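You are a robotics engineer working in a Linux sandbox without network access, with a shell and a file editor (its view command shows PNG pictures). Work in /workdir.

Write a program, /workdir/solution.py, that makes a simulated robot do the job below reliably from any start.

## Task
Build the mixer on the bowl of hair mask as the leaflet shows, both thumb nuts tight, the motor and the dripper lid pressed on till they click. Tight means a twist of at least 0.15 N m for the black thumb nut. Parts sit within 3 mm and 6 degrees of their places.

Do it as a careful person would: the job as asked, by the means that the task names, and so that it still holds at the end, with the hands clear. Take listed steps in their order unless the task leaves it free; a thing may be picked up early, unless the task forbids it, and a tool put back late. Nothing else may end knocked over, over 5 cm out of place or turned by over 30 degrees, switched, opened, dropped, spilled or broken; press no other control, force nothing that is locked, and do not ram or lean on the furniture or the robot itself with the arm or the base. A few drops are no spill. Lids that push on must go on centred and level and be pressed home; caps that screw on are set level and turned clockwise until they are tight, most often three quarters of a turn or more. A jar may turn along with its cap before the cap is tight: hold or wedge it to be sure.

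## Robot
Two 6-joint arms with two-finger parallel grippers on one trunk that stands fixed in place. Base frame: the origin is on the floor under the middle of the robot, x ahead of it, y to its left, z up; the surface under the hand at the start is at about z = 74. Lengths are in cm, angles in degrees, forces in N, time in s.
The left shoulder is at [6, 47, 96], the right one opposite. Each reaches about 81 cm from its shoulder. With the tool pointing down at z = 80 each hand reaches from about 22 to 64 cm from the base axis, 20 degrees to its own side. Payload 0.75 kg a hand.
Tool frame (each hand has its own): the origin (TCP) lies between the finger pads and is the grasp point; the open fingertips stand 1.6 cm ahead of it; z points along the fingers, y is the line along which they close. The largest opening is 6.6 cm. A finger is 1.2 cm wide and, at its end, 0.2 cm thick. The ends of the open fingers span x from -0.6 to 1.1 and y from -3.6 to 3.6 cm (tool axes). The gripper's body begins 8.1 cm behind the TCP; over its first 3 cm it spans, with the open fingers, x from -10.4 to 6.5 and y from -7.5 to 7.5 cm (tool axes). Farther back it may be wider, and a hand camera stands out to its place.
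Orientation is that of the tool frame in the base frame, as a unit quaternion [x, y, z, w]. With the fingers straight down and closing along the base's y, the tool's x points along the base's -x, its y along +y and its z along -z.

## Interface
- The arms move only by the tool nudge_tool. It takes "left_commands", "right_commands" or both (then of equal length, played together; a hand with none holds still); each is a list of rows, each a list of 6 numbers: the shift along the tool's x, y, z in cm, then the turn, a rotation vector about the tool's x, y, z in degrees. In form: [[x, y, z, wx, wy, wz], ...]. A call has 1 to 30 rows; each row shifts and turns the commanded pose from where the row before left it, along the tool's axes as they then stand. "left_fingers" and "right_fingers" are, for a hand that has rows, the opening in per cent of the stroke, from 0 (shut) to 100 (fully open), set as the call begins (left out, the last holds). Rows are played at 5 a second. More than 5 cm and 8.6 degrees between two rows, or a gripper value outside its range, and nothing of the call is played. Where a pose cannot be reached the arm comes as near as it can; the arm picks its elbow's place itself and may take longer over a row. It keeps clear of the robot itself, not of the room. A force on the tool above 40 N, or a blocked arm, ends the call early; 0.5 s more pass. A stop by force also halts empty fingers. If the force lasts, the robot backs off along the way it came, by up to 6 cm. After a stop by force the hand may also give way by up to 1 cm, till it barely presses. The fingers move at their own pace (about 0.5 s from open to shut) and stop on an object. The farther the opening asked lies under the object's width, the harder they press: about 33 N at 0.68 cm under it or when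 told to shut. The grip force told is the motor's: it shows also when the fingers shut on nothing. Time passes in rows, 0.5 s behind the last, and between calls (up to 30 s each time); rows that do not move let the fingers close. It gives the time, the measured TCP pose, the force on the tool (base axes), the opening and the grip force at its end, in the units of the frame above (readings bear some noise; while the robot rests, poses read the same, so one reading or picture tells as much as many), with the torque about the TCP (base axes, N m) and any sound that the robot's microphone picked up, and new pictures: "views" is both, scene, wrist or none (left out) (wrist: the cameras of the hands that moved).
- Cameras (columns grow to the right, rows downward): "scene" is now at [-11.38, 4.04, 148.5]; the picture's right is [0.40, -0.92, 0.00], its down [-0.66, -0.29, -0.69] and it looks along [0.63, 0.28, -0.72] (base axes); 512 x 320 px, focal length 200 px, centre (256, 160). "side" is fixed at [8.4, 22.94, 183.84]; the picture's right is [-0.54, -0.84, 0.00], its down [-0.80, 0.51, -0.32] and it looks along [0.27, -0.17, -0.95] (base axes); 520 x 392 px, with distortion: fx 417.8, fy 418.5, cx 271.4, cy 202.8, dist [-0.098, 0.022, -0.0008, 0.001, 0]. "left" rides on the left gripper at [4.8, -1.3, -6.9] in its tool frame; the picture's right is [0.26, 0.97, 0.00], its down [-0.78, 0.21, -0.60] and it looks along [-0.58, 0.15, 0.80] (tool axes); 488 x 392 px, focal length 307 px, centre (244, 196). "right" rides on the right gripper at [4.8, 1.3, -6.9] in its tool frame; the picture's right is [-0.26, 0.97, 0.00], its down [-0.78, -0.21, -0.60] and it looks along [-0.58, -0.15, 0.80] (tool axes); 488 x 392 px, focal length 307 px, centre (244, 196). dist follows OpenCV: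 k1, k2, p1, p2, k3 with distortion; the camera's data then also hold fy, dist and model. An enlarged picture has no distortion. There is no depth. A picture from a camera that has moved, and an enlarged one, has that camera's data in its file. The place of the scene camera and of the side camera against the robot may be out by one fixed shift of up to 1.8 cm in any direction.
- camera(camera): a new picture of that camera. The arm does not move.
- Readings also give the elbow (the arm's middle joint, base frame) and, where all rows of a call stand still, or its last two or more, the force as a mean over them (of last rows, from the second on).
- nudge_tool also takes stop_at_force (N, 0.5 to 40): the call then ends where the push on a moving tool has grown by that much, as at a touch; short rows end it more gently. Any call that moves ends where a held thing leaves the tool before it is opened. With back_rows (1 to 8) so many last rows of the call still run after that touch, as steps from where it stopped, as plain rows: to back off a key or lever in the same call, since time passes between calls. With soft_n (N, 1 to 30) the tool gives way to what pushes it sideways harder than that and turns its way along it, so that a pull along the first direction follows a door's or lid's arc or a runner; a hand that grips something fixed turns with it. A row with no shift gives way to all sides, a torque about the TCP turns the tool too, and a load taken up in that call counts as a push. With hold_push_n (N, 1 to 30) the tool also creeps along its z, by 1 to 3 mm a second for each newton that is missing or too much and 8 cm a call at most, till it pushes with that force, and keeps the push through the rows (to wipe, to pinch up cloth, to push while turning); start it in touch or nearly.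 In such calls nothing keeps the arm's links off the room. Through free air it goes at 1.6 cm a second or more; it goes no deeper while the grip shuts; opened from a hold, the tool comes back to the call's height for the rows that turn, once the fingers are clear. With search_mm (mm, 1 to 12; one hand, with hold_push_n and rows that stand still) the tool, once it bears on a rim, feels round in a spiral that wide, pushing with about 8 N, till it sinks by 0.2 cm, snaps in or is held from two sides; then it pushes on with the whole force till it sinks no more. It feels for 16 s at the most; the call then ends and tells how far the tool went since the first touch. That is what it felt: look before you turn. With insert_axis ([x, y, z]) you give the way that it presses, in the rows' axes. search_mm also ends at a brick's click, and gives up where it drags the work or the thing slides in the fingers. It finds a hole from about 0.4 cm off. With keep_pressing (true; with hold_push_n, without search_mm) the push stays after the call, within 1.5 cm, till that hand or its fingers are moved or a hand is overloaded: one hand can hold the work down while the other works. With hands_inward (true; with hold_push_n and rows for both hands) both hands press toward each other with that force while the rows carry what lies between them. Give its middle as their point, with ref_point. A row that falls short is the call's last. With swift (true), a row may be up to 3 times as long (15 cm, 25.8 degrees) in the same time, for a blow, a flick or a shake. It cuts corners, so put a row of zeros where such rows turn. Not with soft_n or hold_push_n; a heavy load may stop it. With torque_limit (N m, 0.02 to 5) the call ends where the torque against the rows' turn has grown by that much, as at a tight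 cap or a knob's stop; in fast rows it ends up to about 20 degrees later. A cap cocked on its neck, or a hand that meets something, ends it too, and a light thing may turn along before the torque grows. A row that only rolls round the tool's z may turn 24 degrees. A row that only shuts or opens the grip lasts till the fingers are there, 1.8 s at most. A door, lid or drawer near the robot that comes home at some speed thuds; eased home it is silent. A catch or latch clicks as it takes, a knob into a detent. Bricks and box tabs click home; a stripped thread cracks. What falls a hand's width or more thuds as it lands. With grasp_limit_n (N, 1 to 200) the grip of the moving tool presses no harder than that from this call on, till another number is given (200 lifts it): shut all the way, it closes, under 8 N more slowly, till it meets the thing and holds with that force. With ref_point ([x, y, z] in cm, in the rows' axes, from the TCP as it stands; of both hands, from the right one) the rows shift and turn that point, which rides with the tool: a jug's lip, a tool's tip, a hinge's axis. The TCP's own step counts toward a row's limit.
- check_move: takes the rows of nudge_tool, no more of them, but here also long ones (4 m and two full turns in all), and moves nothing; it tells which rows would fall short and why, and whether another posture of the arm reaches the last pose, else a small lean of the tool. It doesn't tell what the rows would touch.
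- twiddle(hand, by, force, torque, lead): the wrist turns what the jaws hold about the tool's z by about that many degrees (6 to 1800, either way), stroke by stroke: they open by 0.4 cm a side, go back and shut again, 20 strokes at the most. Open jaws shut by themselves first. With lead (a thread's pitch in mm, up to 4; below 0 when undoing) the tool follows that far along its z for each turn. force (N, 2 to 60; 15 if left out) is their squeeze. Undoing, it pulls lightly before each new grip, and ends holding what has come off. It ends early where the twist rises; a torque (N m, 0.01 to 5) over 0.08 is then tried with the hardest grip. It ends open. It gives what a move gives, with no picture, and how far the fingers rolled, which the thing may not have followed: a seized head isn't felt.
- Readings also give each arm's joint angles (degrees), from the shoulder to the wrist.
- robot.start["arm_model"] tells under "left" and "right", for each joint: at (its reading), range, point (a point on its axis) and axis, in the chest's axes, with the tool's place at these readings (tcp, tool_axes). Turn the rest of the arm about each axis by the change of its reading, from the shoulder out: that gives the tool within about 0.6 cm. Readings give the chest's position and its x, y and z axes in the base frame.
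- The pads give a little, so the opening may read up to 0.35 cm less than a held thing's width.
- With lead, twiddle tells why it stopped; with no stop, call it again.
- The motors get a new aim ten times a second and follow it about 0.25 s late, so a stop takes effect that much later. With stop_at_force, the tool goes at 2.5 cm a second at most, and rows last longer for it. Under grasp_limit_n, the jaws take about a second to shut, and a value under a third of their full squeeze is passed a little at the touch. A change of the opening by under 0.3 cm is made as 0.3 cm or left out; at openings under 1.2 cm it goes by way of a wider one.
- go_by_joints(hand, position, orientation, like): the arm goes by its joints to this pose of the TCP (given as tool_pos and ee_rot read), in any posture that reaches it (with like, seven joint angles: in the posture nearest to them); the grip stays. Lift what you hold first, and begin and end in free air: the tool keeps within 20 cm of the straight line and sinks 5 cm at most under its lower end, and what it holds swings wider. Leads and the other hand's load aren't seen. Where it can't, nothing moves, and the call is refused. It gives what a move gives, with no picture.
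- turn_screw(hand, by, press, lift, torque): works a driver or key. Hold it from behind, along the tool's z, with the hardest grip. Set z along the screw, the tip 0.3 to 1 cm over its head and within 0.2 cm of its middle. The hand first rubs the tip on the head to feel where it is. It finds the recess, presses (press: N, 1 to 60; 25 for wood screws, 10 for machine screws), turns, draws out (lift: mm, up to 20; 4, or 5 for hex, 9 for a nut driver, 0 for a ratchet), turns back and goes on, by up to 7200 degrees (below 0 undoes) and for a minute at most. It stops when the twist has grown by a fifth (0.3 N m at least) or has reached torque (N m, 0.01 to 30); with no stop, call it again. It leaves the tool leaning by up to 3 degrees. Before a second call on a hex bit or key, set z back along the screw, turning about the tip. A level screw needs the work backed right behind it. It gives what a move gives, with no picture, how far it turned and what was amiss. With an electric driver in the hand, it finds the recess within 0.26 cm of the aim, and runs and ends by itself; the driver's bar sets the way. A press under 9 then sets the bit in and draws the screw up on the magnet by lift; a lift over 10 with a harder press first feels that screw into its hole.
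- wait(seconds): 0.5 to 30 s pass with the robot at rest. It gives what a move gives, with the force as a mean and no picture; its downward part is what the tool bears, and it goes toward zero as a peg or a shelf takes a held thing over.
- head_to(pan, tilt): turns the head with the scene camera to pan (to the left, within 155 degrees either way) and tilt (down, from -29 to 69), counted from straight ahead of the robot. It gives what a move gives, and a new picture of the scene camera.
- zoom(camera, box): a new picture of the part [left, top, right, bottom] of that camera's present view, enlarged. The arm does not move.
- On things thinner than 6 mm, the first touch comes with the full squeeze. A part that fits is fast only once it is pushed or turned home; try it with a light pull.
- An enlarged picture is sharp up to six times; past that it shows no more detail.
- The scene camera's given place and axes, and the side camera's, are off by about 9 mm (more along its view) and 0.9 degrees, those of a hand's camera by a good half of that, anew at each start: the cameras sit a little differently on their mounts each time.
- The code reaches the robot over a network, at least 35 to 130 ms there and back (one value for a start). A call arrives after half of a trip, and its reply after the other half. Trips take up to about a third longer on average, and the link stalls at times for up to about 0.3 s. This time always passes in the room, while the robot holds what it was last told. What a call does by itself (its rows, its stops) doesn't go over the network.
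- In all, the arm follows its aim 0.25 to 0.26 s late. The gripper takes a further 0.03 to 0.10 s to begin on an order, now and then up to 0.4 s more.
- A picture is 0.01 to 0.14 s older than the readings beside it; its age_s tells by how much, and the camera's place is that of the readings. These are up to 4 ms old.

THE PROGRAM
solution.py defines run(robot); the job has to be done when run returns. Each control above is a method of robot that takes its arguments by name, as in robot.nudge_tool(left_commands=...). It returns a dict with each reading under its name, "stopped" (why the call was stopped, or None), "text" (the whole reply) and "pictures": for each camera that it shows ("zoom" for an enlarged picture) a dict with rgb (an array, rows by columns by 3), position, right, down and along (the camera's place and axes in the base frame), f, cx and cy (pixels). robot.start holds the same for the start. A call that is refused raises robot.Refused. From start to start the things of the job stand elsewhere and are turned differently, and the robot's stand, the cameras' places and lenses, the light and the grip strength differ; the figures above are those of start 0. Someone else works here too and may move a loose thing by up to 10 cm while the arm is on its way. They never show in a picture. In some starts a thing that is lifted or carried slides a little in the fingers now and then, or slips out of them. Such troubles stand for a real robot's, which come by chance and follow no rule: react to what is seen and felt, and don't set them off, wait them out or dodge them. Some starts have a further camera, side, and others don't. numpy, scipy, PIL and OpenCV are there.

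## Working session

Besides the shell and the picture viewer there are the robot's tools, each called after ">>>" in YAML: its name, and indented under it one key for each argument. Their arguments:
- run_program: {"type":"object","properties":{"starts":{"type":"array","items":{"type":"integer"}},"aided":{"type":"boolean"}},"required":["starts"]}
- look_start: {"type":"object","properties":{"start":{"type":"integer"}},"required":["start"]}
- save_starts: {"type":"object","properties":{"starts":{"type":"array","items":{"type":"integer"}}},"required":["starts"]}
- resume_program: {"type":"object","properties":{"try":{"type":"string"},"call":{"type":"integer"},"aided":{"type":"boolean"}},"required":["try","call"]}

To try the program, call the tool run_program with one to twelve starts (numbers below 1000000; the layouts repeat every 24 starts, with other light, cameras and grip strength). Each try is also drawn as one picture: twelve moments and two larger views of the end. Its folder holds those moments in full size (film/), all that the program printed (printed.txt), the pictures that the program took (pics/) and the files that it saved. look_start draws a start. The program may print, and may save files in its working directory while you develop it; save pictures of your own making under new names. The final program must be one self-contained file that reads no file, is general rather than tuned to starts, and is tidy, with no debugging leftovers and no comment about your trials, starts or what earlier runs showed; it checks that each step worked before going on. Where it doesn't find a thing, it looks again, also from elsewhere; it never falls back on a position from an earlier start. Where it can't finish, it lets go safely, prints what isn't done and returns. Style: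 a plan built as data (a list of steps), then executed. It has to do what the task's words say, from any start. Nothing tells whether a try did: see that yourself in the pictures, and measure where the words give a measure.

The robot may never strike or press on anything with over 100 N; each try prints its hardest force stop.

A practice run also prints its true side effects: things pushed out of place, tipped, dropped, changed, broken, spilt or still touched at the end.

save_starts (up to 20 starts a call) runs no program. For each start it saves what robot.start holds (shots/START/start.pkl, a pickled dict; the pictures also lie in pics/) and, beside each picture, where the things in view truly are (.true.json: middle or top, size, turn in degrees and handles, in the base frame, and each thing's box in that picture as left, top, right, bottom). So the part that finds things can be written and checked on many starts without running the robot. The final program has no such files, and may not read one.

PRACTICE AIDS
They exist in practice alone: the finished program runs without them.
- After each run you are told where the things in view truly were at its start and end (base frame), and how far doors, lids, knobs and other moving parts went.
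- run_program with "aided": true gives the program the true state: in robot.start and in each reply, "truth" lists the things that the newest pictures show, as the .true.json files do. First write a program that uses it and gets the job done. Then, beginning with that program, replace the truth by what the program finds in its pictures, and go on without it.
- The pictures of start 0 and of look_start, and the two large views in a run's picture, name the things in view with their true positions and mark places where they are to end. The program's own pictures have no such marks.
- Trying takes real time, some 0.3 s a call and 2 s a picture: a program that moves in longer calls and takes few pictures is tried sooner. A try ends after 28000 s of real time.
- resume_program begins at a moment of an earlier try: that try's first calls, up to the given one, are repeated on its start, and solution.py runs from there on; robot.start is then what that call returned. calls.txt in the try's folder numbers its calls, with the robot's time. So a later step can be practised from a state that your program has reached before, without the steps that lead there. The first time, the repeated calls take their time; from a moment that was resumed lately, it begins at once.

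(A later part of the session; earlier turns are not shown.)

```bash
cd /workdir; cat src/h_takestock.py src/i_ways.py
```

```text
# ---------------------------------------------------------------- finding the things

LIKELY = {HOLDER_BOARD: 0.15, PEG_BOARD: 0.15, LEAFLET: 0.15, BOWL: 0.2, ORANGE: 0.25, BLUE: 0.25, PIN: 0.25}
RIVALS = ((HOLDER_BOARD,), (PEG_BOARD,), (LEAFLET,), (BOWL, LID, COVER, MOTOR, DRIPPER), (ORANGE, BLUE, CAP, NUT, BUSH, PIN), (BEATER,))
LEAFLET_PLACES = list(product((72, 88), (0, 16, 32)))
GAPS = (6.6, 5.0, 3.6, 6.6, 4.3, 5.8, 6.6, 3.0)


def ground(bench, thing, frame, camera):
    """Takes a sighting into the belief: the thing rests on a board or on the table, and flat if it is clear of all edges."""
    kind, eye = thing.kind, camera.frame[:3, 3]

    def lowered(frame, level):
        ray = carry(frame, kind.shape.centre) - eye
        return shift(*ray * (level - carry(frame, kind.shape.hull)[:, 2].min()) / ray[2]) @ frame

    raised = lowered(frame, BOARD_Z)
    inside = bench.over_board(carry(raised, np.vstack([kind.shape.centre, kind.shape.hull])))
    level = BOARD_Z if kind not in STEADY and inside[0] > 0 and (inside.min() > 0 or abs(wrap(tilt_of(frame), 90)) < 8) else TABLE_Z
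    if kind in STEADY or (inside.min() > 0.7 or inside.max() < -0.9) and abs(wrap(tilt_of(frame), 180)) < 12:
        frame = nudged(frame, np.r_[0, 0, 0, turn_between(frame[:3, 2], UP * frame[2, 2])], carry(frame, kind.shape.centre))
        height, lean = (0.04, 0.25) if kind.keyed else (0.25, 3.0)
    else:
        height, lean = 0.4, 3.0 if kind.keyed else 9.0
    spin = 50 if kind is BOWL else 4 if kind.keyed else 30 if tilt_of(frame) < 12 else 9
    thing.put(lowered(frame, level), camera, (0.4, 0.4, height), (lean, lean, spin))


def home_of(bench, thing):
    """Where a thing was last seen, or else the board that its like lie on."""
    return thing.centre if thing.centre[2] > 50 else bench.boards[thing.kind in (BEATER, BUSH, LID)].centre


def look_for(bench, camera, view, things, found):
    """Shares sightings out among missing things, the likeliest first. The rest are kept as leads."""
    def worth(thing, seen):
        centre = carry(seen.frame, thing.kind.shape.centre)
        astray = length((centre - home_of(bench, thing))[:2]) * (thing.kind not in STEADY)
        doubted = sum(length(centre[:2] - place) < 3 for place in thing.false_places)
        return seen.score - (0.25 if camera is bench.head else 0.04) * np.clip((astray - 22) / 20, 0, 1) - 0.0001 * astray - 0.08 * doubted

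    offers = [(worth(thing, seen), thing, seen) for thing in things for seen in found if seen.kind is thing.kind]
    for score, thing, seen in sorted(offers, key=lambda offer: -offer[0]):
        if thing.missing and is_free(thing.kind, seen.frame, bench.screens(thing)):
            if score > LIKELY.get(thing.kind, 0.3):
                ground(bench, thing, seen.frame, camera)
            elif score > (0.17 if camera is bench.head else 0.22):
                thing.leads.append((score, carry(seen.frame, thing.kind.shape.centre)))


def review(bench, camera, view):
    """Checks the loose parts that a picture should show, and then looks for all that is missing."""
    view.frame = camera.frame
    for thing in bench.things:
        if thing.parent is None and not thing.missing and thing.kind not in STEADY:
            view.screens = []
            whole = view.outline(*thing.body)[3].sum()
            view.screens = bench.screens(thing)
            if view.holds(view.project(carry(thing.frame, thing.kind.shape.hull))).all() and view.outline(*thing.body)[3].sum() > 0.75 * whole:
                thing.missing = True
                found = sightings(view, thing.kind, [thing.centre], 2.0, [thing.frame], 3)
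                look_for(bench, camera, view, [thing], found)
                thing.missing &= all(seen.score < 0.16 for seen in found)
    spacing = 16 if camera is bench.head else 6
    places = [(x, y) for x in range(23 + spacing // 2, 73, spacing) for y in range(-46 + spacing // 2, 82, spacing)]
    for kinds in RIVALS:
        view.screens, missing, found = bench.screens(None), [thing for thing in bench.all(*kinds) if thing.missing], []
        for kind in dict.fromkeys(thing.kind for thing in missing):
            held = [seen for seen in sightings(view, PIN, [], 0, [bench.boards[0].frame @ PIN_IN_HOLDER] * (kind is PIN)) if seen.score > 0.35]
            found += held or sightings(view, kind, LEAFLET_PLACES if kind is LEAFLET else places, 0.6 * spacing)
        look_for(bench, camera, view, missing, found)


def search(bench, thing):
    """Looks for a missing thing with the hands' cameras: where it seems to be, else ever farther from its home."""
    home, followed = home_of(bench, thing), []
    points = [home] + sorted(map(np.array, product((32, 46, 60), range(-34, 72, 15), (BOARD_Z,))), key=lambda point: length(home - point))
    while thing.missing and points:
        for score, lead in sorted(thing.leads, key=lambda lead: -lead[0]):
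            if score > 0.17 + 0.02 * len(followed) and all(length(lead - other) > 3 for other in followed):
                followed.append(lead)
                points.insert(0, lead)
                break
        point = points.pop(0)
        arm = bench.left if point[1] > 5 else bench.right
        if not arm.load:
            bench.park(arm.mate)
            for _ in bench.tour(arm, point, 21, 1):
                review(bench, arm.camera, bench.snap(arm))
    thing.leads = []
    if thing.missing:
        raise Mishap(f"the {thing.kind.name} is not to be found")


def overlook(bench):
    for arm in bench.arms:
        bench.park(arm)
    return bench.overview()


def follow_bowl(bench, view):
    """Finds the bowl with what is built on it in a picture of the whole bench. Tells whether it has been moved."""
    mark = bench.fitted.get("cover") or bench.fitted.get("lid")
    if mark is None:
        return False
    before, state = mark.frame, bench.belief.state()
    bench.bowl.loosen((4, 4, 0.02), (0.05, 0.05, 25))
    if bench.measure(bench.head, view, mark, 0.3) and length(difference(mark.frame, before) * (1, 1, 0, 0, 0, 0.15)) > 1.5:
        bench.bowl.loosen((0.4, 0.4, 0.01), (0.01, 0.01, 2))
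        return True
    bench.belief.go_back(state)
    return False


def calibrate(bench, arm, targets):
    """Looks at large things from postures far apart, and so learns the errors of the arm and its camera."""
    looks, before = [], bench.belief.cov.copy()
    for gap, thing in zip(GAPS, [thing for thing in targets if not thing.missing] * len(GAPS)):
        options = bench.vantages(arm, thing.centre, 15 + 1.2 * thing.kind.shape.radius)
        if len(options):
            apart = [np.linalg.norm((options - joints) * (1, 1, 1, 1, 1, 0.5), axis=1) for joints, *_ in looks]
            bench.travel(arm, options[np.min(apart, 0).argmax() if looks else 0], gap)
            view = bench.snap(arm)
            looks.append((arm.joints, arm.gap, view))

    def take_in(first, least):
        """Goes through the looks from one of them on. Gives how well they agree with each other."""
        agreement = 0.0
        for arm.joints, arm.gap, view in looks[first:] + looks[:first]:
            bench.measure_fingers(arm, view)
            view.frame, view.screens = arm.camera.frame, [arm.body]
            shown = {thing: view.outline(*thing.body)[3].sum() for thing in bench.all(BOWL, LID, COVER, MOTOR, *BOARDS)}
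            for thing in sorted(shown, key=shown.get, reverse=True):
                if shown[thing] > least:
                    agreement += max((bench.measure(arm.camera, view, thing) or 0) - 0.3, 0) * shown[thing]
        return agreement

    def tried(first):
        with bench.belief.trial():
            return take_in(first, 130)

    first = max(range(len(looks)), key=tried, default=0)
    take_in(first, 130)
    bench.belief.cov = before
    take_in(first, 60)
    arm.note(arm.reply)
    bench.park(arm)


def survey(bench, step):
    review(bench, bench.head, overlook(bench))
    for thing in bench.all(*STEADY):
        if thing.missing:
            search(bench, thing)
    calibrate(bench, bench.right, bench.all(COVER, MOTOR))
    calibrate(bench, bench.left, bench.all(BOWL, LID))
    for thing in bench.things:
        if thing.missing:
            search(bench, thing)


def afloat(bench, thing):
    """How far a loose part seems to hang over what it should rest on, or to be sunk in it."""
    corners = carry(thing.frame, thing.kind.shape.hull)
    inside, bottom = bench.over_board(corners), corners[:, 2].min()
    return abs(bottom - np.clip(bottom, BOARD_Z if inside.min() > 0.3 else TABLE_Z, BOARD_Z if inside.max() > -0.3 else TABLE_Z))


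def identify(bench, arm, thing):
    """Looks closely at a loose part from two sides, to be sure of how it lies."""
    looks, guesses = [], []
    for _ in bench.tour(arm, thing.centre, 15 + thing.kind.shape.radius, 2):
        if not looks:
            review(bench, arm.camera, bench.snap(arm))
        if thing.missing:
            raise Lost(thing)
        view = bench.snap(arm, [thing], 2.5)
        view.screens = bench.screens(thing)
        looks.append((arm.joints, view))
        for seen in sightings(view, thing.kind, [thing.centre], 1.2, [thing.frame], 2):
            if len(guesses) < 3 + 2 * len(looks) and all(length(other[:3, 2] - seen.frame[:3, 2]) > 0.15 for _, other in guesses):
                guesses.append((arm.joints, seen.frame))

    def adopt(guess):
        """Takes a guess into the belief. Gives the length of the edges that bear it out."""
        arm.joints, frame = guess
        ground(bench, thing, frame, arm.camera)
        evidence = 0.0
        for arm.joints, view in looks:
            score = bench.measure(arm.camera, view, thing, 0.27)
            evidence += max((score or 0) - 0.22, 0) * np.sqrt(view.outline(*thing.body)[3].sum())
        return evidence * np.exp(-2.5 * afloat(bench, thing) ** 2)

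    def tried(guess):
        with bench.belief.trial():
            return adopt(guess) * (1.1 if tilt_of(thing.frame) < 35 else 1)

    if not guesses or adopt(max(guesses, key=tried)) < 0.8:
        raise Lost(thing)


# ---------------------------------------------------------------- ways to bring a part to its seat

BACK = 3.5          # how far the open hand stands back from a part before and after it holds it
LIFT = 3.0
PASS_COST = 5.0
STAGE_COST = 6.0


def reach_costs(bench, arm, thing, holds, widths, frame, rise, room_cost=pinch_cost):
    """What it costs to take or leave a part at a frame with each of the holds; infinite where it can't be done."""
    tools = frame @ inverse(holds)
    postures = arm.solve(np.array([tools, shift(z=rise) @ tools, tools @ shift(z=-BACK)]))
    cost = np.where(np.abs(postures - postures[0]).max((0, -1)) < 40, strain(postures).max(0), np.inf)
    for failed in thing.failed_grips:
        cost += 3 * np.maximum(1 - np.linalg.norm((tools - failed) * (1, 1, 1, 0.2), axis=(-1, -2)), 0)
    bodies, within = bench.bodies(thing), np.isfinite(cost)
    cost[within] += pinch_cost(room_for(arm.limb_balls(postures[0][within])[:, 7:], bodies, 1.5), 0.5) - 0.2
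    for width in np.unique(widths):
        open_hand, shut_hand = hand_balls(opening(width)), hand_balls(round(width, 1))
        places = np.argwhere(np.isfinite(cost) & (widths == width)[:, None])
        for first in range(0, len(places), 150):
            some = tuple(places[first:first + 150].T)
            there, room = tools[some], np.ones(len(some[0]))
            for moved, hand in ((there, open_hand), (there, shut_hand), (there @ shift(z=-BACK / 2), open_hand),
                                (there @ shift(z=-BACK), open_hand), (shift(z=rise / 2) @ there, shut_hand)):
                free = room > 0.1
                room[free] = np.minimum(room[free], room_for(spread_balls(moved[free], hand), bodies))
            cost[some] += room_cost(room)
    return cost


def easiest(bench, thing, grips, onward=0.0):
    """The arm, the hold and the width with which a hand gets to a thing most easily."""
    costs = np.array([reach_costs(bench, arm, thing, grips.holds, grips.width, thing.frame, 1.0) for arm in bench.arms])
    costs += grips.cost[:, None] + onward
    if np.isinf(costs.min()):
        raise Mishap(f"no way to get at the {thing.kind.name}")
    side, grip, spin = cheapest(costs)
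    return bench.arms[side], grips.holds[grip, spin], grips.width[grip]


def centred_grips(kind, holds):
    """Those of the holds in which the pads, once centred on the whole part or on its wall, meet faces that would not slip out."""
    found = []
    for hold, window in product(holds, (0.7, STROKE)):
        points = carry(hold, skin_of(kind))
        points = points[np.abs(points[:, 1]) < window]
        inner, outer = (points[between_pads(points, margin), 1] for margin in (0.2, -0.2))
        if len(inner) > 15 and np.ptp(outer) - np.ptp(inner) < 0.15 and np.ptp(outer) < min(window * 1.5, STROKE - 1):
            hold, width = shift(0, -(outer.max() + outer.min()) / 2) @ hold, np.ceil(5 * np.ptp(outer)) / 5
            open_hand = spread_balls(inverse(hold) @ [shift(), shift(z=-1.5)], hand_balls(opening(width)))
            room = room_for(open_hand, [(kind.shape, shift())]).min()
            found += [([hold], width, 15 * (np.ptp(outer) - np.ptp(inner)) + 100 / len(inner) + pinch_cost(room))] * bool(room > 0.1)
    if not found:
        raise Mishap(f"the {kind.name} is out of reach")
    return Grips(*map(np.array, zip(*found)))


def rough_grip(bench, thing):
    """The arm, the hold and the width of some grip on a thing that lies awkwardly, by drawing lots and improving on the best."""
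    shape, random = thing.kind.shape, np.random.default_rng(len(thing.failed_grips))
    heading, tilt, roll = random.uniform((0, -70, -30), (360, 70, 30), (150000, 3)).T
    tools = turn(2, heading) @ turn(1, 180 + tilt) @ turn(2, roll)
    spots = shape.centre + shape.half * random.uniform(-0.9, 0.9, (len(tools), 3))
    tools[:, :3, 3] = carry(thing.frame, spots) - tools[:, :3, :3] @ PAD
    holds = inverse(tools[np.isfinite(np.min([strain(arm.solve(tools)) for arm in bench.arms], 0))][:8000]) @ thing.frame
    for spread in (1.0, 1.0, 0.7, 0.5, 0.3):
        grips = centred_grips(thing.kind, holds)
        costs = [reach_costs(bench, arm, thing, grips.holds, grips.width, thing.frame, 1.0, lambda room: 10 * np.maximum(0.6 - room, 0))
                 for arm in bench.arms]
        best = grips.holds[np.argsort(np.min(costs, (0, 2)) + grips.cost)[:20], 0]
        holds = np.vstack([best, [nudged(hold, spread * random.normal(0, (0.3, 0.3, 0.3, 4, 4, 4)), PAD) for hold in best for _ in range(80)]])
    return easiest(bench, thing, centred_grips(thing.kind, holds))


def free_spots(bench, thing, kind, count=4):
    """Level places within both arms' reach and away from the bench's edge, where a kind of part can stand for a while."""
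    shape, spots = kind.shape, []
    known = np.vstack([carry(frame, body.hull)[:, :2] for body, frame in (t.body for t in bench.boards + [bench.bowl])])
    planes = ConvexHull(known).equations
    foot = np.c_[shape.hull[:, :2] * (1 + 0.6 / shape.half[0]), np.zeros(len(shape.hull))][::1 + len(shape.hull) // 60]
    others = [t.screen for t in bench.things if t is not thing]
    for x, y, yaw in product(np.arange(24, 58, 1.5), np.arange(-20, 21, 1.5), range(0, 360, 45) if kind.keyed else (0,)):
        far, inward = max(length(arm.foot[:2, 3] - (x, y)) for arm in bench.arms), -(planes @ (x, y, 1)).max()
        frame = shift(x, y) @ turn(2, yaw) @ shift(*-shape.centre[:2])
        if far < 68 and inward > 0.5 * shape.half[0]:
            on = bench.over_board(carry(frame, foot)) > 0
            if on.all() or not on.any():
                frame[2, 3] = BOARD_Z if on.any() else TABLE_Z
                balls = spread_balls(frame, filling_of(kind))
                room = room_for(np.c_[balls[:, :2], np.maximum(balls[:, 2], BOARD_Z + 1.8), balls[:, 3]], others, 4.0)
                if room > 1.0:
                    spots.append((far - 1.5 * room - (0.7 if thing.kind.stands else 2.0) * min(inward, 6), frame))
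    chosen = []
    for _, frame in sorted(spots, key=lambda spot: spot[0]):
        if all(length(difference(frame, other) * (1, 1, 1, 0, 0, 0.04)) > 4 for other in chosen):
            chosen.append(frame)
    return chosen[:count]


class Ways:
    """For each arm and grip, the cost of the rest of a part's way: straight to its seat, by the other hand, or by a stop on the bench."""

    def __init__(self, bench, thing, step):
        self.bench, self.thing, self.step, self.grips = bench, thing, step, grips_of(thing.kind)
        self.rest = {arm: self.seat_costs(arm, self.grips.holds, self.grips.width).min((0, 2)) for arm in bench.arms}
        self.spots = None

    def costs_at(self, arm, frame, holds=None, lift=LIFT):
        widths = self.grips.width if holds is None else np.array([arm.width])
        return reach_costs(self.bench, arm, self.thing, self.grips.holds if holds is None else holds, widths, frame, lift)

    def seat_costs(self, arm, holds, widths):
        base, slant = self.bench.fitted[self.step.base].frame, np.degrees(np.arccos(np.clip(-holds[:, :1, 2, 2], -1, 1)))
        usable = slant[:, 0] < self.step.slant
        costs = np.full((len(self.step.seats),) + holds.shape[:2], np.inf)
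        for cost, seat in zip(costs, self.step.seats):
            if usable.any():
                cost[usable] = reach_costs(self.bench, arm, self.thing, holds[usable], widths[usable], base @ seat, self.step.entry + 2)
        stretch = length((base @ self.step.seats[0] - arm.foot)[:2, 3])
        return costs + 2 * (slant / max(self.step.slant, 30)) ** 2 + (max(stretch - 66, 0) / 6) ** 2

    def widen(self):
        """Takes in the ways that need more than one grip."""
        if self.spots is None:
            arms, passes = self.bench.arms, passes_of(self.thing.kind)
            frames = free_spots(self.bench, self.thing, self.thing.kind) if self.thing.kind.stands else []
            stops = [{arm: self.costs_at(arm, frame).min(1) for arm in arms} for frame in frames]
            for _ in range(3):
                onward = [STAGE_COST + min((stop[arm] + self.grips.cost + self.rest[arm]).min() for arm in arms) for stop in stops]
                for arm in arms:
                    passed = PASS_COST + (passes + self.grips.cost + self.rest[arm.mate]).min(1)
                    self.rest[arm] = np.min([self.rest[arm], passed, *[stop[arm] + rest for stop, rest in zip(stops, onward)]], 0)
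            self.spots = list(zip(frames, onward))

    def first_grip(self, lift):
        """The arm, the hold and the width with which to take the part from where it is, if there are any."""
        taking = [self.costs_at(arm, self.thing.frame, lift=lift) + self.grips.cost[:, None] for arm in self.bench.arms]
        for _ in range(2):
            costs = np.array([cost + self.rest[arm][:, None] for cost, arm in zip(taking, self.bench.arms)])
            if costs.min() > PASS_COST + 3:
                self.widen()
        side, grip, spin = cheapest(costs)
        return (self.bench.arms[side], self.grips.holds[grip, spin], self.grips.width[grip]) if np.isfinite(costs.min()) else None

    def next_move(self, arm):
        """What the arm that holds the part does next: ("fit", seat), ("stage", frame) or ("pass", holds and widths)."""
        spins = SPINS[:1] if self.thing.kind.keyed else SPINS
        holds = (self.thing.local @ spins)[None]
        costs = self.seat_costs(arm, holds, np.array([arm.width]))[:, 0]
        seat, spin = cheapest(costs)
        moves = [(costs.min(), "fit", self.step.seats[seat] @ spins[spin].T)]
        if costs.min() > PASS_COST + 3:
            self.widen()
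            for frame, onward in self.spots:
                costs = self.costs_at(arm, frame, holds)[0]
                moves.append((costs.min() + onward, "stage", frame @ spins[costs.argmin()].T))
            if not self.thing.kind.keyed:
                costs = pinch_cost(room_to_pass(self.grips, self.thing.local, arm.width, 2))
                costs += (self.grips.cost + self.rest[arm.mate])[:, None]
                best = [np.unravel_index(k, costs.shape) for k in np.argsort(costs, None)[:8] if np.isfinite(costs.flat[k])]
                moves.append((costs.min() + PASS_COST, "pass", [(self.grips.holds[k, 2 * s], self.grips.width[k]) for k, s in best]))
        cost, *move = min(moves, key=lambda option: option[0])
        if np.isinf(cost):
            raise Mishap(f"no way to bring the {self.thing.kind.name} to its place")
        return move
```

```bash
cd /workdir; cat src/j_hands.py
```

```text
# ---------------------------------------------------------------- taking, passing and setting down

MEETING_POINTS = ((32, -6, 102), (36, -12, 100), (28, 0, 106), (36, -4, 110))


def unspun(thing, like):
    """The thing's frame, turned about its own axis to lie like another frame, unless its turn matters."""
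    return thing.frame if thing.kind.keyed else thing.frame @ turn(2, yaw_of(inverse(thing.frame) @ like))


def close_on(arm, thing, width):
    arm.fingers(0)
    if not width - 0.55 < arm.gap < width + 0.12:
        withdraw(arm, opening(width))
        thing.loosen(0.5, 8)
        raise Mishap(f"the fingers did not get the {thing.kind.name}")
    take_on(arm, thing, width)


def take_on(arm, thing, width, centred=True):
    """Notes that a thing rides with the hand from now on. The pads centre a round stretch."""
    local = inverse(arm.frame) @ thing.frame
    handle = carry(local, (*thing.kind.handle, 0))
    between = handle + local[:3, 2] * ((PAD - handle) @ local[:3, 2])
    thing.attach(arm, shift(0, -between[1] * centred) @ local, np.zeros((6, 6)))
    arm.load, arm.width = thing, width
    thing.stir(0.12, 3.0)


def check_load(bench, arm):
    """Makes sure that the hand still has its part, and finds how it lies there."""
    thing = arm.load
    if arm.gap < 0.2:
        let_go(arm, STROKE)
        raise Lost(thing)
    if not bench.look(arm, thing):
        raise Mishap(f"the {thing.kind.name} can't be made out in the hand")


def let_go(arm, gap=None, parent=None):
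    """Opens the fingers; the thing stays where it is."""
    thing, frame = arm.load, arm.load.frame
    arm.fingers(opening(arm.width) if gap is None else gap)
    arm.load = None
    thing.attach(parent, frame if parent is None else inverse(parent.frame) @ frame, doubt(0.15, 3.0))


def reach_for(bench, arm, thing, hold, width):
    """Brings the open fingers round a thing."""
    planned = thing.frame

    def goal(back=0.0):
        return unspun(thing, planned) @ inverse(hold) @ shift(z=-back)

    bench.park(arm.mate)
    bench.travel(arm, arm.solve(goal(BACK)), opening(width))
    if not bench.look(arm, thing):
        raise Lost(thing)
    postures = arm.solve(np.array([goal(1.8), goal()]))
    moved = length(difference(thing.frame, planned, thing.kind.shape.centre)[:3])
    if moved > 1.5 or np.isinf(strain(postures)).any() or bench.clearance(arm, postures, without=[thing]).min() < 0:
        raise Mishap(f"the {thing.kind.name} lies otherwise than it seemed")
    arm.glide(goal(1.8))
    arm.settle(goal(1.5), within=0.08)
    arm.glide(goal(), 0.3, free=False)


def withdraw(arm, gap):
    arm.fingers(gap)
    arm.glide(arm.frame @ shift(z=-BACK), 0.4, free=False)


def pick(bench, arm, thing, hold, width, lift):
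    thing.failed_grips.append(thing.frame @ inverse(hold))
    reach_for(bench, arm, thing, hold, width)
    close_on(arm, thing, width)
    thing.failed_grips.pop()
    arm.glide(shift(z=lift) @ arm.frame, 0.4, free=False)
    check_load(bench, arm)


def stage(bench, arm, frame):
    """Sets the held part down."""
    thing = arm.load
    bench.park(arm.mate)
    bench.travel(arm, arm.solve(shift(z=LIFT) @ frame @ inverse(thing.local)))
    check_load(bench, arm)
    tool = frame @ inverse(thing.local)
    arm.settle(shift(z=0.7) @ tool, within=0.1)
    arm.glide(shift(z=-0.15) @ tool, 0.2, free=False)
    let_go(arm)
    thing.attach(None, frame, doubt((0.3, 0.3, 0.05), (1.0, 1.0, 5.0)))
    arm.glide(arm.frame @ shift(z=-BACK), free=False)


def put_down(bench, arm):
    """Lays a part on a free place, if possible in a way in which it rests, and takes it as missing."""
    thing, kind = arm.load, arm.load.kind
    rests = np.concatenate([frames[::1 + len(frames) // 12] for frames in resting_frames(kind)[not kind.stands:]])
    rests = rests[:, None] @ SPINS[:1 if kind.keyed else None]
    bottom = min(carry(frame, shape.hull)[:, 2].min() for shape, frame in (thing.body, arm.body))
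    hanging = SPINS[:, None] @ shift(*-thing.centre[:2], 0.4 - bottom) @ thing.frame
    frames = np.concatenate([rests.reshape(-1, 1, 4, 4), hanging])
    extra = np.r_[np.degrees(np.arccos(np.clip(rests[..., 2, 2], -1, 1))).ravel() / 60, np.full(len(hanging), 20)]
    radius = 0.7 * kind.shape.radius
    spots = free_spots(bench, thing, Kind("room", Shape(rod((0, 0, 0), UP, radius, None))), 6)
    costs = [reach_costs(bench, arm, thing, thing.local @ inverse(frames), np.full(len(frames), arm.width), spot, LIFT)[:, 0] + extra + rank / 2
             for rank, spot in enumerate(spots)]
    if not spots or np.isinf(np.min(costs)):
        raise Mishap(f"there is no place to lay the {kind.name} down")
    spot, way = cheapest(costs)
    tool = spots[spot] @ frames[way, 0] @ inverse(thing.local)
    bench.park(arm.mate)
    bench.travel(arm, arm.solve(shift(z=LIFT) @ tool))
    arm.glide(tool, 0.2, free=False)
    let_go(arm)
    thing.missing = True
    arm.glide(arm.frame @ shift(z=-BACK), free=False)


def fetch_nearer(bench, thing):
    """Takes a part that no good grip gets at in any way at all, and lays it where the hands have more choice."""
    arm, hold, width = rough_grip(bench, thing)
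    thing.failed_grips.append(thing.frame @ inverse(hold))
    reach_for(bench, arm, thing, hold, width)
    arm.fingers(0)
    if arm.gap > 0.1:
        take_on(arm, thing, width, False)
        thing.stir(0.3, 8.0)
        arm.glide(shift(z=LIFT) @ arm.frame, 0.4, free=False)
        bench.look(arm, thing)
        put_down(bench, arm)
    else:
        withdraw(arm, opening(width))
        thing.missing = True
    search(bench, thing)


def meeting(bench, giver, options):
    """Postures in which the two hands can meet, for the first of the taker's holds that allows it."""
    taker, thing = giver.mate, giver.load
    turns = np.array([turn(2, heading) @ turn(1, 180 - tilt) @ turn(2, roll) for tilt in (15, 40, 65, 90, 115)
                      for heading in giver.mirror * np.arange(30, 151, 30) for roll in range(0, 360, 30)])
    tools = np.concatenate([shift(*(point - carry(frame @ thing.local, thing.kind.shape.centre))) @ frame[None]
                            for point in MEETING_POINTS for frame in turns])
    for hold, width in options:
        others = tools @ thing.local @ inverse(hold)
        mine, theirs = giver.solve(np.array([tools, tools @ shift(z=-5)])), taker.solve(np.array([others, others @ shift(z=-5)]))
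        facing = np.maximum(0.5 - taker.mirror * others[:, 1, 2], 0) + np.maximum(0.5 - giver.mirror * tools[:, 1, 2], 0)
        cost = strain(mine).max(0) + strain(theirs).max(0) + 3 * facing
        cost += (np.abs(mine[0] - mine[1]).max(1) / 25) ** 2 + (np.abs(theirs[0] - theirs[1]).max(1) / 25) ** 2
        for k in np.argsort(cost)[:30]:
            balls = np.vstack([spread_balls(tools[k], hand_balls(STROKE)), spread_balls(others[k] @ shift(z=-5), hand_balls(STROKE))])
            if cost[k] < 4 and room_for(balls, bench.bodies(), 3.0) > 2.5:
                return mine[0, k], hold, width
    raise Mishap(f"the hands find no way to pass the {thing.kind.name}")


def hand_over(bench, giver, options):
    taker, thing = giver.mate, giver.load
    joints, hold, width = meeting(bench, giver, options)
    bench.travel(giver, joints)
    planned = thing.frame

    def goal(back=0.0):
        return unspun(thing, planned) @ inverse(hold) @ shift(z=-back)

    bench.travel(taker, taker.solve(goal(5)), width + AJAR)
    check_load(bench, giver)
    for back in (2.5, 1.2):
        bench.look(taker, thing)
        taker.glide(goal(back))
    taker.settle(goal(1.2), within=0.06)
    taker.glide(goal(), 0.3, free=False)
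    close_on(taker, thing, width)
    giver.load = None
    giver.fingers(giver.width + AJAR)
    giver.glide(giver.frame @ shift(z=-5), 0.3, free=False)
    check_load(bench, taker)
    bench.park(giver)
```

```bash
cd /workdir; cat src/k_fit.py
```

```text
# ---------------------------------------------------------------- fitting a part

PROBES = np.vstack([ring(0.12, 4, 45), ring(0.22, 8), ring(0.34, 8, 22)])
STEP_DOWN = 0.45
THREAD = 0.72       # how far above its seat a nut takes the thread
PITCH = 0.1
NUT_DEPTH = TIP + 0.85
NUT_GAP = 3.6
SWING = 156.0       # how far the hand rolls to either side in a stroke
TIGHT = 0.25        # readings of the twist, which hold some friction too
WELL_TIGHT = 0.36


def seat_error(thing, seat):
    """How far a part is from a frame in the room: sideways, upward and in angle."""
    miss = inverse(seat) @ thing.frame
    return length(miss[:2, 3]), float(miss[2, 3]), max(tilt_of(miss), abs(yaw_of(miss)) * thing.kind.keyed)


def check_seat(bench, arm, thing, proud=0.0):
    """Makes sure that a part sits where it belongs, or at most so much higher."""
    def sits():
        aside, above, angle = seat_error(thing, thing.parent.frame @ thing.seat)
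        return aside < 0.35 and above < proud + 0.3 and angle < 6

    bench.look(arm, thing.parent)
    if not (bench.look(arm, thing) and sits()):
        bench.inspect(arm, thing, 2)
        if not sits():
            raise Mishap(f"the {thing.kind.name} does not sit right")


class Descent:
    """The way of a held part down on to its seat."""

    def __init__(self, bench, arm, step, seat):
        self.bench, self.arm, self.step, self.seat = bench, arm, step, seat
        self.thing, self.base = arm.load, bench.fitted[step.base]
        self.aside = np.zeros(2)

    def tool(self, height):
        place = self.base.frame @ self.seat @ shift(z=height)
        if self.step.guide:
            shaft = self.bench.fitted[self.step.guide].frame
            top = carry(shaft, (0, 0, min(carry(inverse(shaft), place[:3, 3])[2], BEATER.shape.hull[:, 2].max())))
            place = shift(*(top - place[:3, 3])[:2] * np.clip((height - 0.6) / (self.step.entry - 1.2), 0, 1)) @ place
        return shift(*self.aside) @ place @ inverse(self.thing.local)

    @property
    def height(self):
        return seat_error(self.thing, self.base.frame @ self.seat)[1]

    def hover(self, height, within=0.04):
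        self.arm.glide(self.tool(height))
        self.arm.settle(self.tool(height), self.thing.local[:3, 3], within)

    def line_up(self):
        bench, arm = self.bench, self.arm
        self.hover(self.step.entry + 2.0, 0.1)
        check_load(bench, arm)
        if bench.look(arm, self.base, [t for t in bench.fitted.values() if t is not self.base]) == 0:
            raise Lost(self.base)
        if np.isinf(strain(arm.solve(self.tool(0)))) or length(difference(self.tool(self.step.entry + 2.0), arm.frame)[:3]) > 2:
            raise Mishap(f"the {self.thing.kind.name} is not over its place")
        self.hover(self.step.entry + 0.3)

    def sink(self, height):
        """Goes down toward a height, and tells whether the way was free."""
        stopped = self.arm.glide(self.tool(height), 0.15, free=False)
        return not stopped and self.height - height < (0.25 if self.arm.push > 5.5 else 0.8)

    def feel_down(self, end=0.0):
        """Lowers the part step by step. Where it is held up, lifts it a little and tries again a hair to the side."""
        probes, aim = list(PROBES), self.height
        while self.height > end + 0.15:
            aim = max(min(aim, self.height) - STEP_DOWN, min(end - 0.2, aim - 0.15))
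            if not self.sink(aim):
                aim = self.height
                if aim < max(end + 0.28, self.step.slides):
                    break
                self.arm.glide(self.tool(aim + 0.3), 0.3, free=False)
                if not probes:
                    self.arm.glide(self.tool(self.step.entry + 1), 0.3, free=False)
                    raise Mishap(f"the {self.thing.kind.name} does not go on")
                self.aside = probes.pop(0)
                self.arm.settle(self.tool(aim + 0.2), self.thing.local[:3, 3], 0.04, 2)

    def release(self):
        self.arm.glide(self.tool(self.height), 0.2, free=False)
        height = self.height
        let_go(self.arm, parent=self.base)
        self.thing.local = shift(z=-max(height, 0) * 0.7 - min(height, 0)) @ self.thing.local
        self.thing.loosen((0, 0, 0.4 * max(height, 0)), 0)
        self.arm.glide(self.arm.frame @ shift(z=-BACK), 0.4, free=False)


def lay(descent):
    descent.line_up()
    descent.feel_down()
    descent.sink(max(descent.height - 0.55, -0.25))
    descent.release()


def press_till_click(arm, tool, point, forces):
    """Presses down harder and harder, unless the fingers slip. Tells whether a click was heard."""
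    def clicked():
        return "snap" in arm.heard or "click" in arm.heard

    for force in forces:
        if clicked() or arm.frame[2, 3] < tool[2, 3] - 0.6 or arm.press(tool, -UP, force, point):
            break
    return clicked()


def snap_on(descent):
    arm, thing = descent.arm, descent.thing
    descent.line_up()
    arm.heard = ""
    descent.feel_down(0.12)
    thing.clicked = press_till_click(arm, descent.tool(0.1), thing.local[:3, 3], (10, 15, 19, 23, 26, 29))
    descent.release()


def press_home(bench, step):
    """Presses a part that has not clicked yet with the fingertips, from above."""
    thing = bench.fitted[step.base]
    if not thing.clicked:
        bench.inspect(bench.left, thing)
        gap, top = thing.kind.face
        holds = np.array([shift(0.34 + 0.5 * np.sign(pitch), 0, TIP + 0.3) @ turn(1, 180 + pitch) @ shift(z=-top) @ SPINS
                          for pitch in (0, 12, -12, 24, -24)])
        arm, hold, width = easiest(bench, thing, Grips(holds, np.full(5, gap - 2 * LEEWAY), np.array([0, 0.3, 0.3, 0.8, 0.8])))
        reach_for(bench, arm, thing, hold, width)
        arm.heard, tool = "", arm.frame @ shift(z=0.3)
        thing.clicked = press_till_click(arm, tool, (0, 0, TIP), (8, 20, 26, 30, 33, 36, 40, 45))
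        arm.glide(tool @ shift(z=-BACK), 0.3, free=False)
        check_seat(bench, arm, thing)
        if not thing.clicked:
            raise Mishap(f"no click of the {thing.kind.name} was heard")


def tighten(arm):
    """Bears down and turns on in small steps while the twist grows. Gives the greatest twist."""
    twists = [0.0]
    while arm.rolled < SWING + 10 and twists[-1] < WELL_TIGHT and (len(twists) < 6 or max(twists[-4:]) > max(twists[:-4]) + 0.04):
        arm.play([[0, 0, float(np.clip((11 - arm.push) / 35, -0.1, 0.2)), 0, 0, 0], [0, 0, 0, 0, 0, 3], STILL, STILL])
        twists.append(arm.twist)
    arm.aim = arm.joints
    return max(twists)


def over_nut(arm, nut, height):
    """The posture in which the hand takes a nut on its stud, rolled back for a stroke."""
    joints = arm.solve(nut.parent.frame @ nut.seat @ shift(z=height + NUT_DEPTH) @ turn(1, 180))
    return np.r_[joints[:5], -arm.mirror * SWING]


def stroke(arm, nut, tool, height):
    """Turns a nut as far as the wrist goes, or till it is tight. Gives its new height and the twist."""
    arm.press(tool, -UP, 7, PAD)
    twist = 0.0
    for _ in range(12):
        if twist < TIGHT and arm.rolled < SWING - 5 and arm.roll(SWING - arm.rolled, 24 if height > 0.3 else 7, torque_limit=0.1):
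            twist = tighten(arm)
    return max(height - PITCH * (arm.rolled + SWING) / 360, 0), twist


def leave_nut(arm, nut, height):
    nut.local = nut.seat @ shift(z=height)
    arm.follow([np.r_[over_nut(arm, nut, height)[:5], arm.joints[5]]], 0.3, 2, False, gap=NUT_GAP)


def start_nut(descent):
    """Sets a nut on its stud, gives it a first turn, and lets go only if it is seen to be on the stud."""
    bench, arm, nut = descent.bench, descent.arm, descent.thing
    descent.seat = descent.seat @ turn(2, SWING + arm.rolled)
    arm.roll(-SWING - arm.rolled)
    descent.line_up()
    descent.sink(THREAD - 0.1)
    height, _ = stroke(arm, nut, descent.tool(THREAD), THREAD)
    check_load(bench, arm)
    bench.look(arm, descent.base, bench.all(COVER))
    if seat_error(nut, descent.base.frame @ nut.seat)[0] > 0.22:
        arm.glide(shift(z=2) @ arm.frame, 0.2, free=False)
        raise Mishap("the thumb nut has missed its stud")
    arm.load = None
    nut.attach(descent.base, nut.seat, doubt((0.1, 0.1, 0.3), 2.0))
    leave_nut(arm, nut, height)
    withdraw(arm, NUT_GAP)


def tighten_nut(bench, step):
    """Runs a nut down its stud stroke by stroke, and turns it tight."""
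    nut, twist = bench.fitted[step.base], 0.0
    arm = min(bench.arms, key=lambda arm: strain(over_nut(arm, nut, BACK)))
    bench.park(arm.mate)
    bench.travel(arm, over_nut(arm, nut, BACK), NUT_GAP)
    bench.look(arm, nut.parent, bench.all(COVER))
    if not bench.look(arm, nut):
        bench.inspect(arm, nut)
        bench.travel(arm, over_nut(arm, nut, BACK), NUT_GAP)
    height = float(np.clip((nut.local - nut.seat)[2, 3], 0, THREAD))
    arm.glide(arm.tool_at(over_nut(arm, nut, height)), 0.3)
    for _ in range(12):
        tool = arm.tool_at(over_nut(arm, nut, height))
        arm.settle(tool, PAD, 0.08, 2)
        arm.fingers(0)
        if not 1.6 < arm.gap < 2.5:
            break
        height, twist = stroke(arm, nut, tool, height)
        leave_nut(arm, nut, height)
        if twist >= TIGHT:
            break
        arm.roll(-SWING - arm.rolled)
    withdraw(arm, NUT_GAP)
    nut.loosen((0.02, 0.02, 0.3), 0.1)
    nut.parent.loosen((0.1, 0.1, 0.01), (0.1, 0.1, 4))
    check_seat(bench, arm, nut)
    if twist < TIGHT:
        raise Mishap("the thumb nut does not get tight")


def lid_askew(bench):
    """How far the lid is turned on the bowl. The bowl's own turn shows in the beaters' hubs, through the glass."""
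    bowl, lid, arm = bench.bowl, bench.fitted["lid"], bench.left
    bench.inspect(arm, bench.fitted["cover"])
    slip = np.zeros(Belief.SIZE)
    slip[bowl.slot][5], slip[lid.slot][5] = 2.5, -2.5
    bench.belief.cov += np.outer(slip, slip)
    for _ in bench.tour(arm, carry(bowl.frame, 3 * UP), 26, 2, 22):
        bench.look(arm, lid, [bench.fitted["cover"]])
        view = bench.snap(arm, bench.all(BEATER))
        for beater in bench.all(BEATER):
            beater.attach(bowl, shift(*beater.seat[:3, 3]) @ turn(2, yaw_of(beater.local)), doubt(0.02, (2, 2, 30)))
            bench.measure(arm.camera, view, beater, 0.28)
    return yaw_of(inverse(lid.seat) @ lid.local)


def square_lid(bench, step):
    """Tightening drags the lid round on the bowl; takes what stands on it and turns it back."""
    lid, handle = bench.fitted["lid"], bench.fitted[step.base]
    for attempt in range(4):
        if abs(lid_askew(bench)) < (2.5 if handle.kind is COVER and attempt < 2 else 4):
            return
        if attempt < 3:
            arm, hold, width = easiest(bench, handle, grips_of(handle.kind))
            reach_for(bench, arm, handle, hold, width)
            arm.fingers(0)
            goal = bench.bowl.frame @ lid.seat @ inverse(lid.frame) @ arm.frame
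            arm.glide(goal, 0.1, free=False)
            arm.glide(goal)
            withdraw(arm, opening(width))
            lid.attach(bench.bowl, lid.seat, doubt((0.15, 0.15, 0.05), (0.3, 0.3, 3.0)))
    raise Mishap("the lid stays askew")
```

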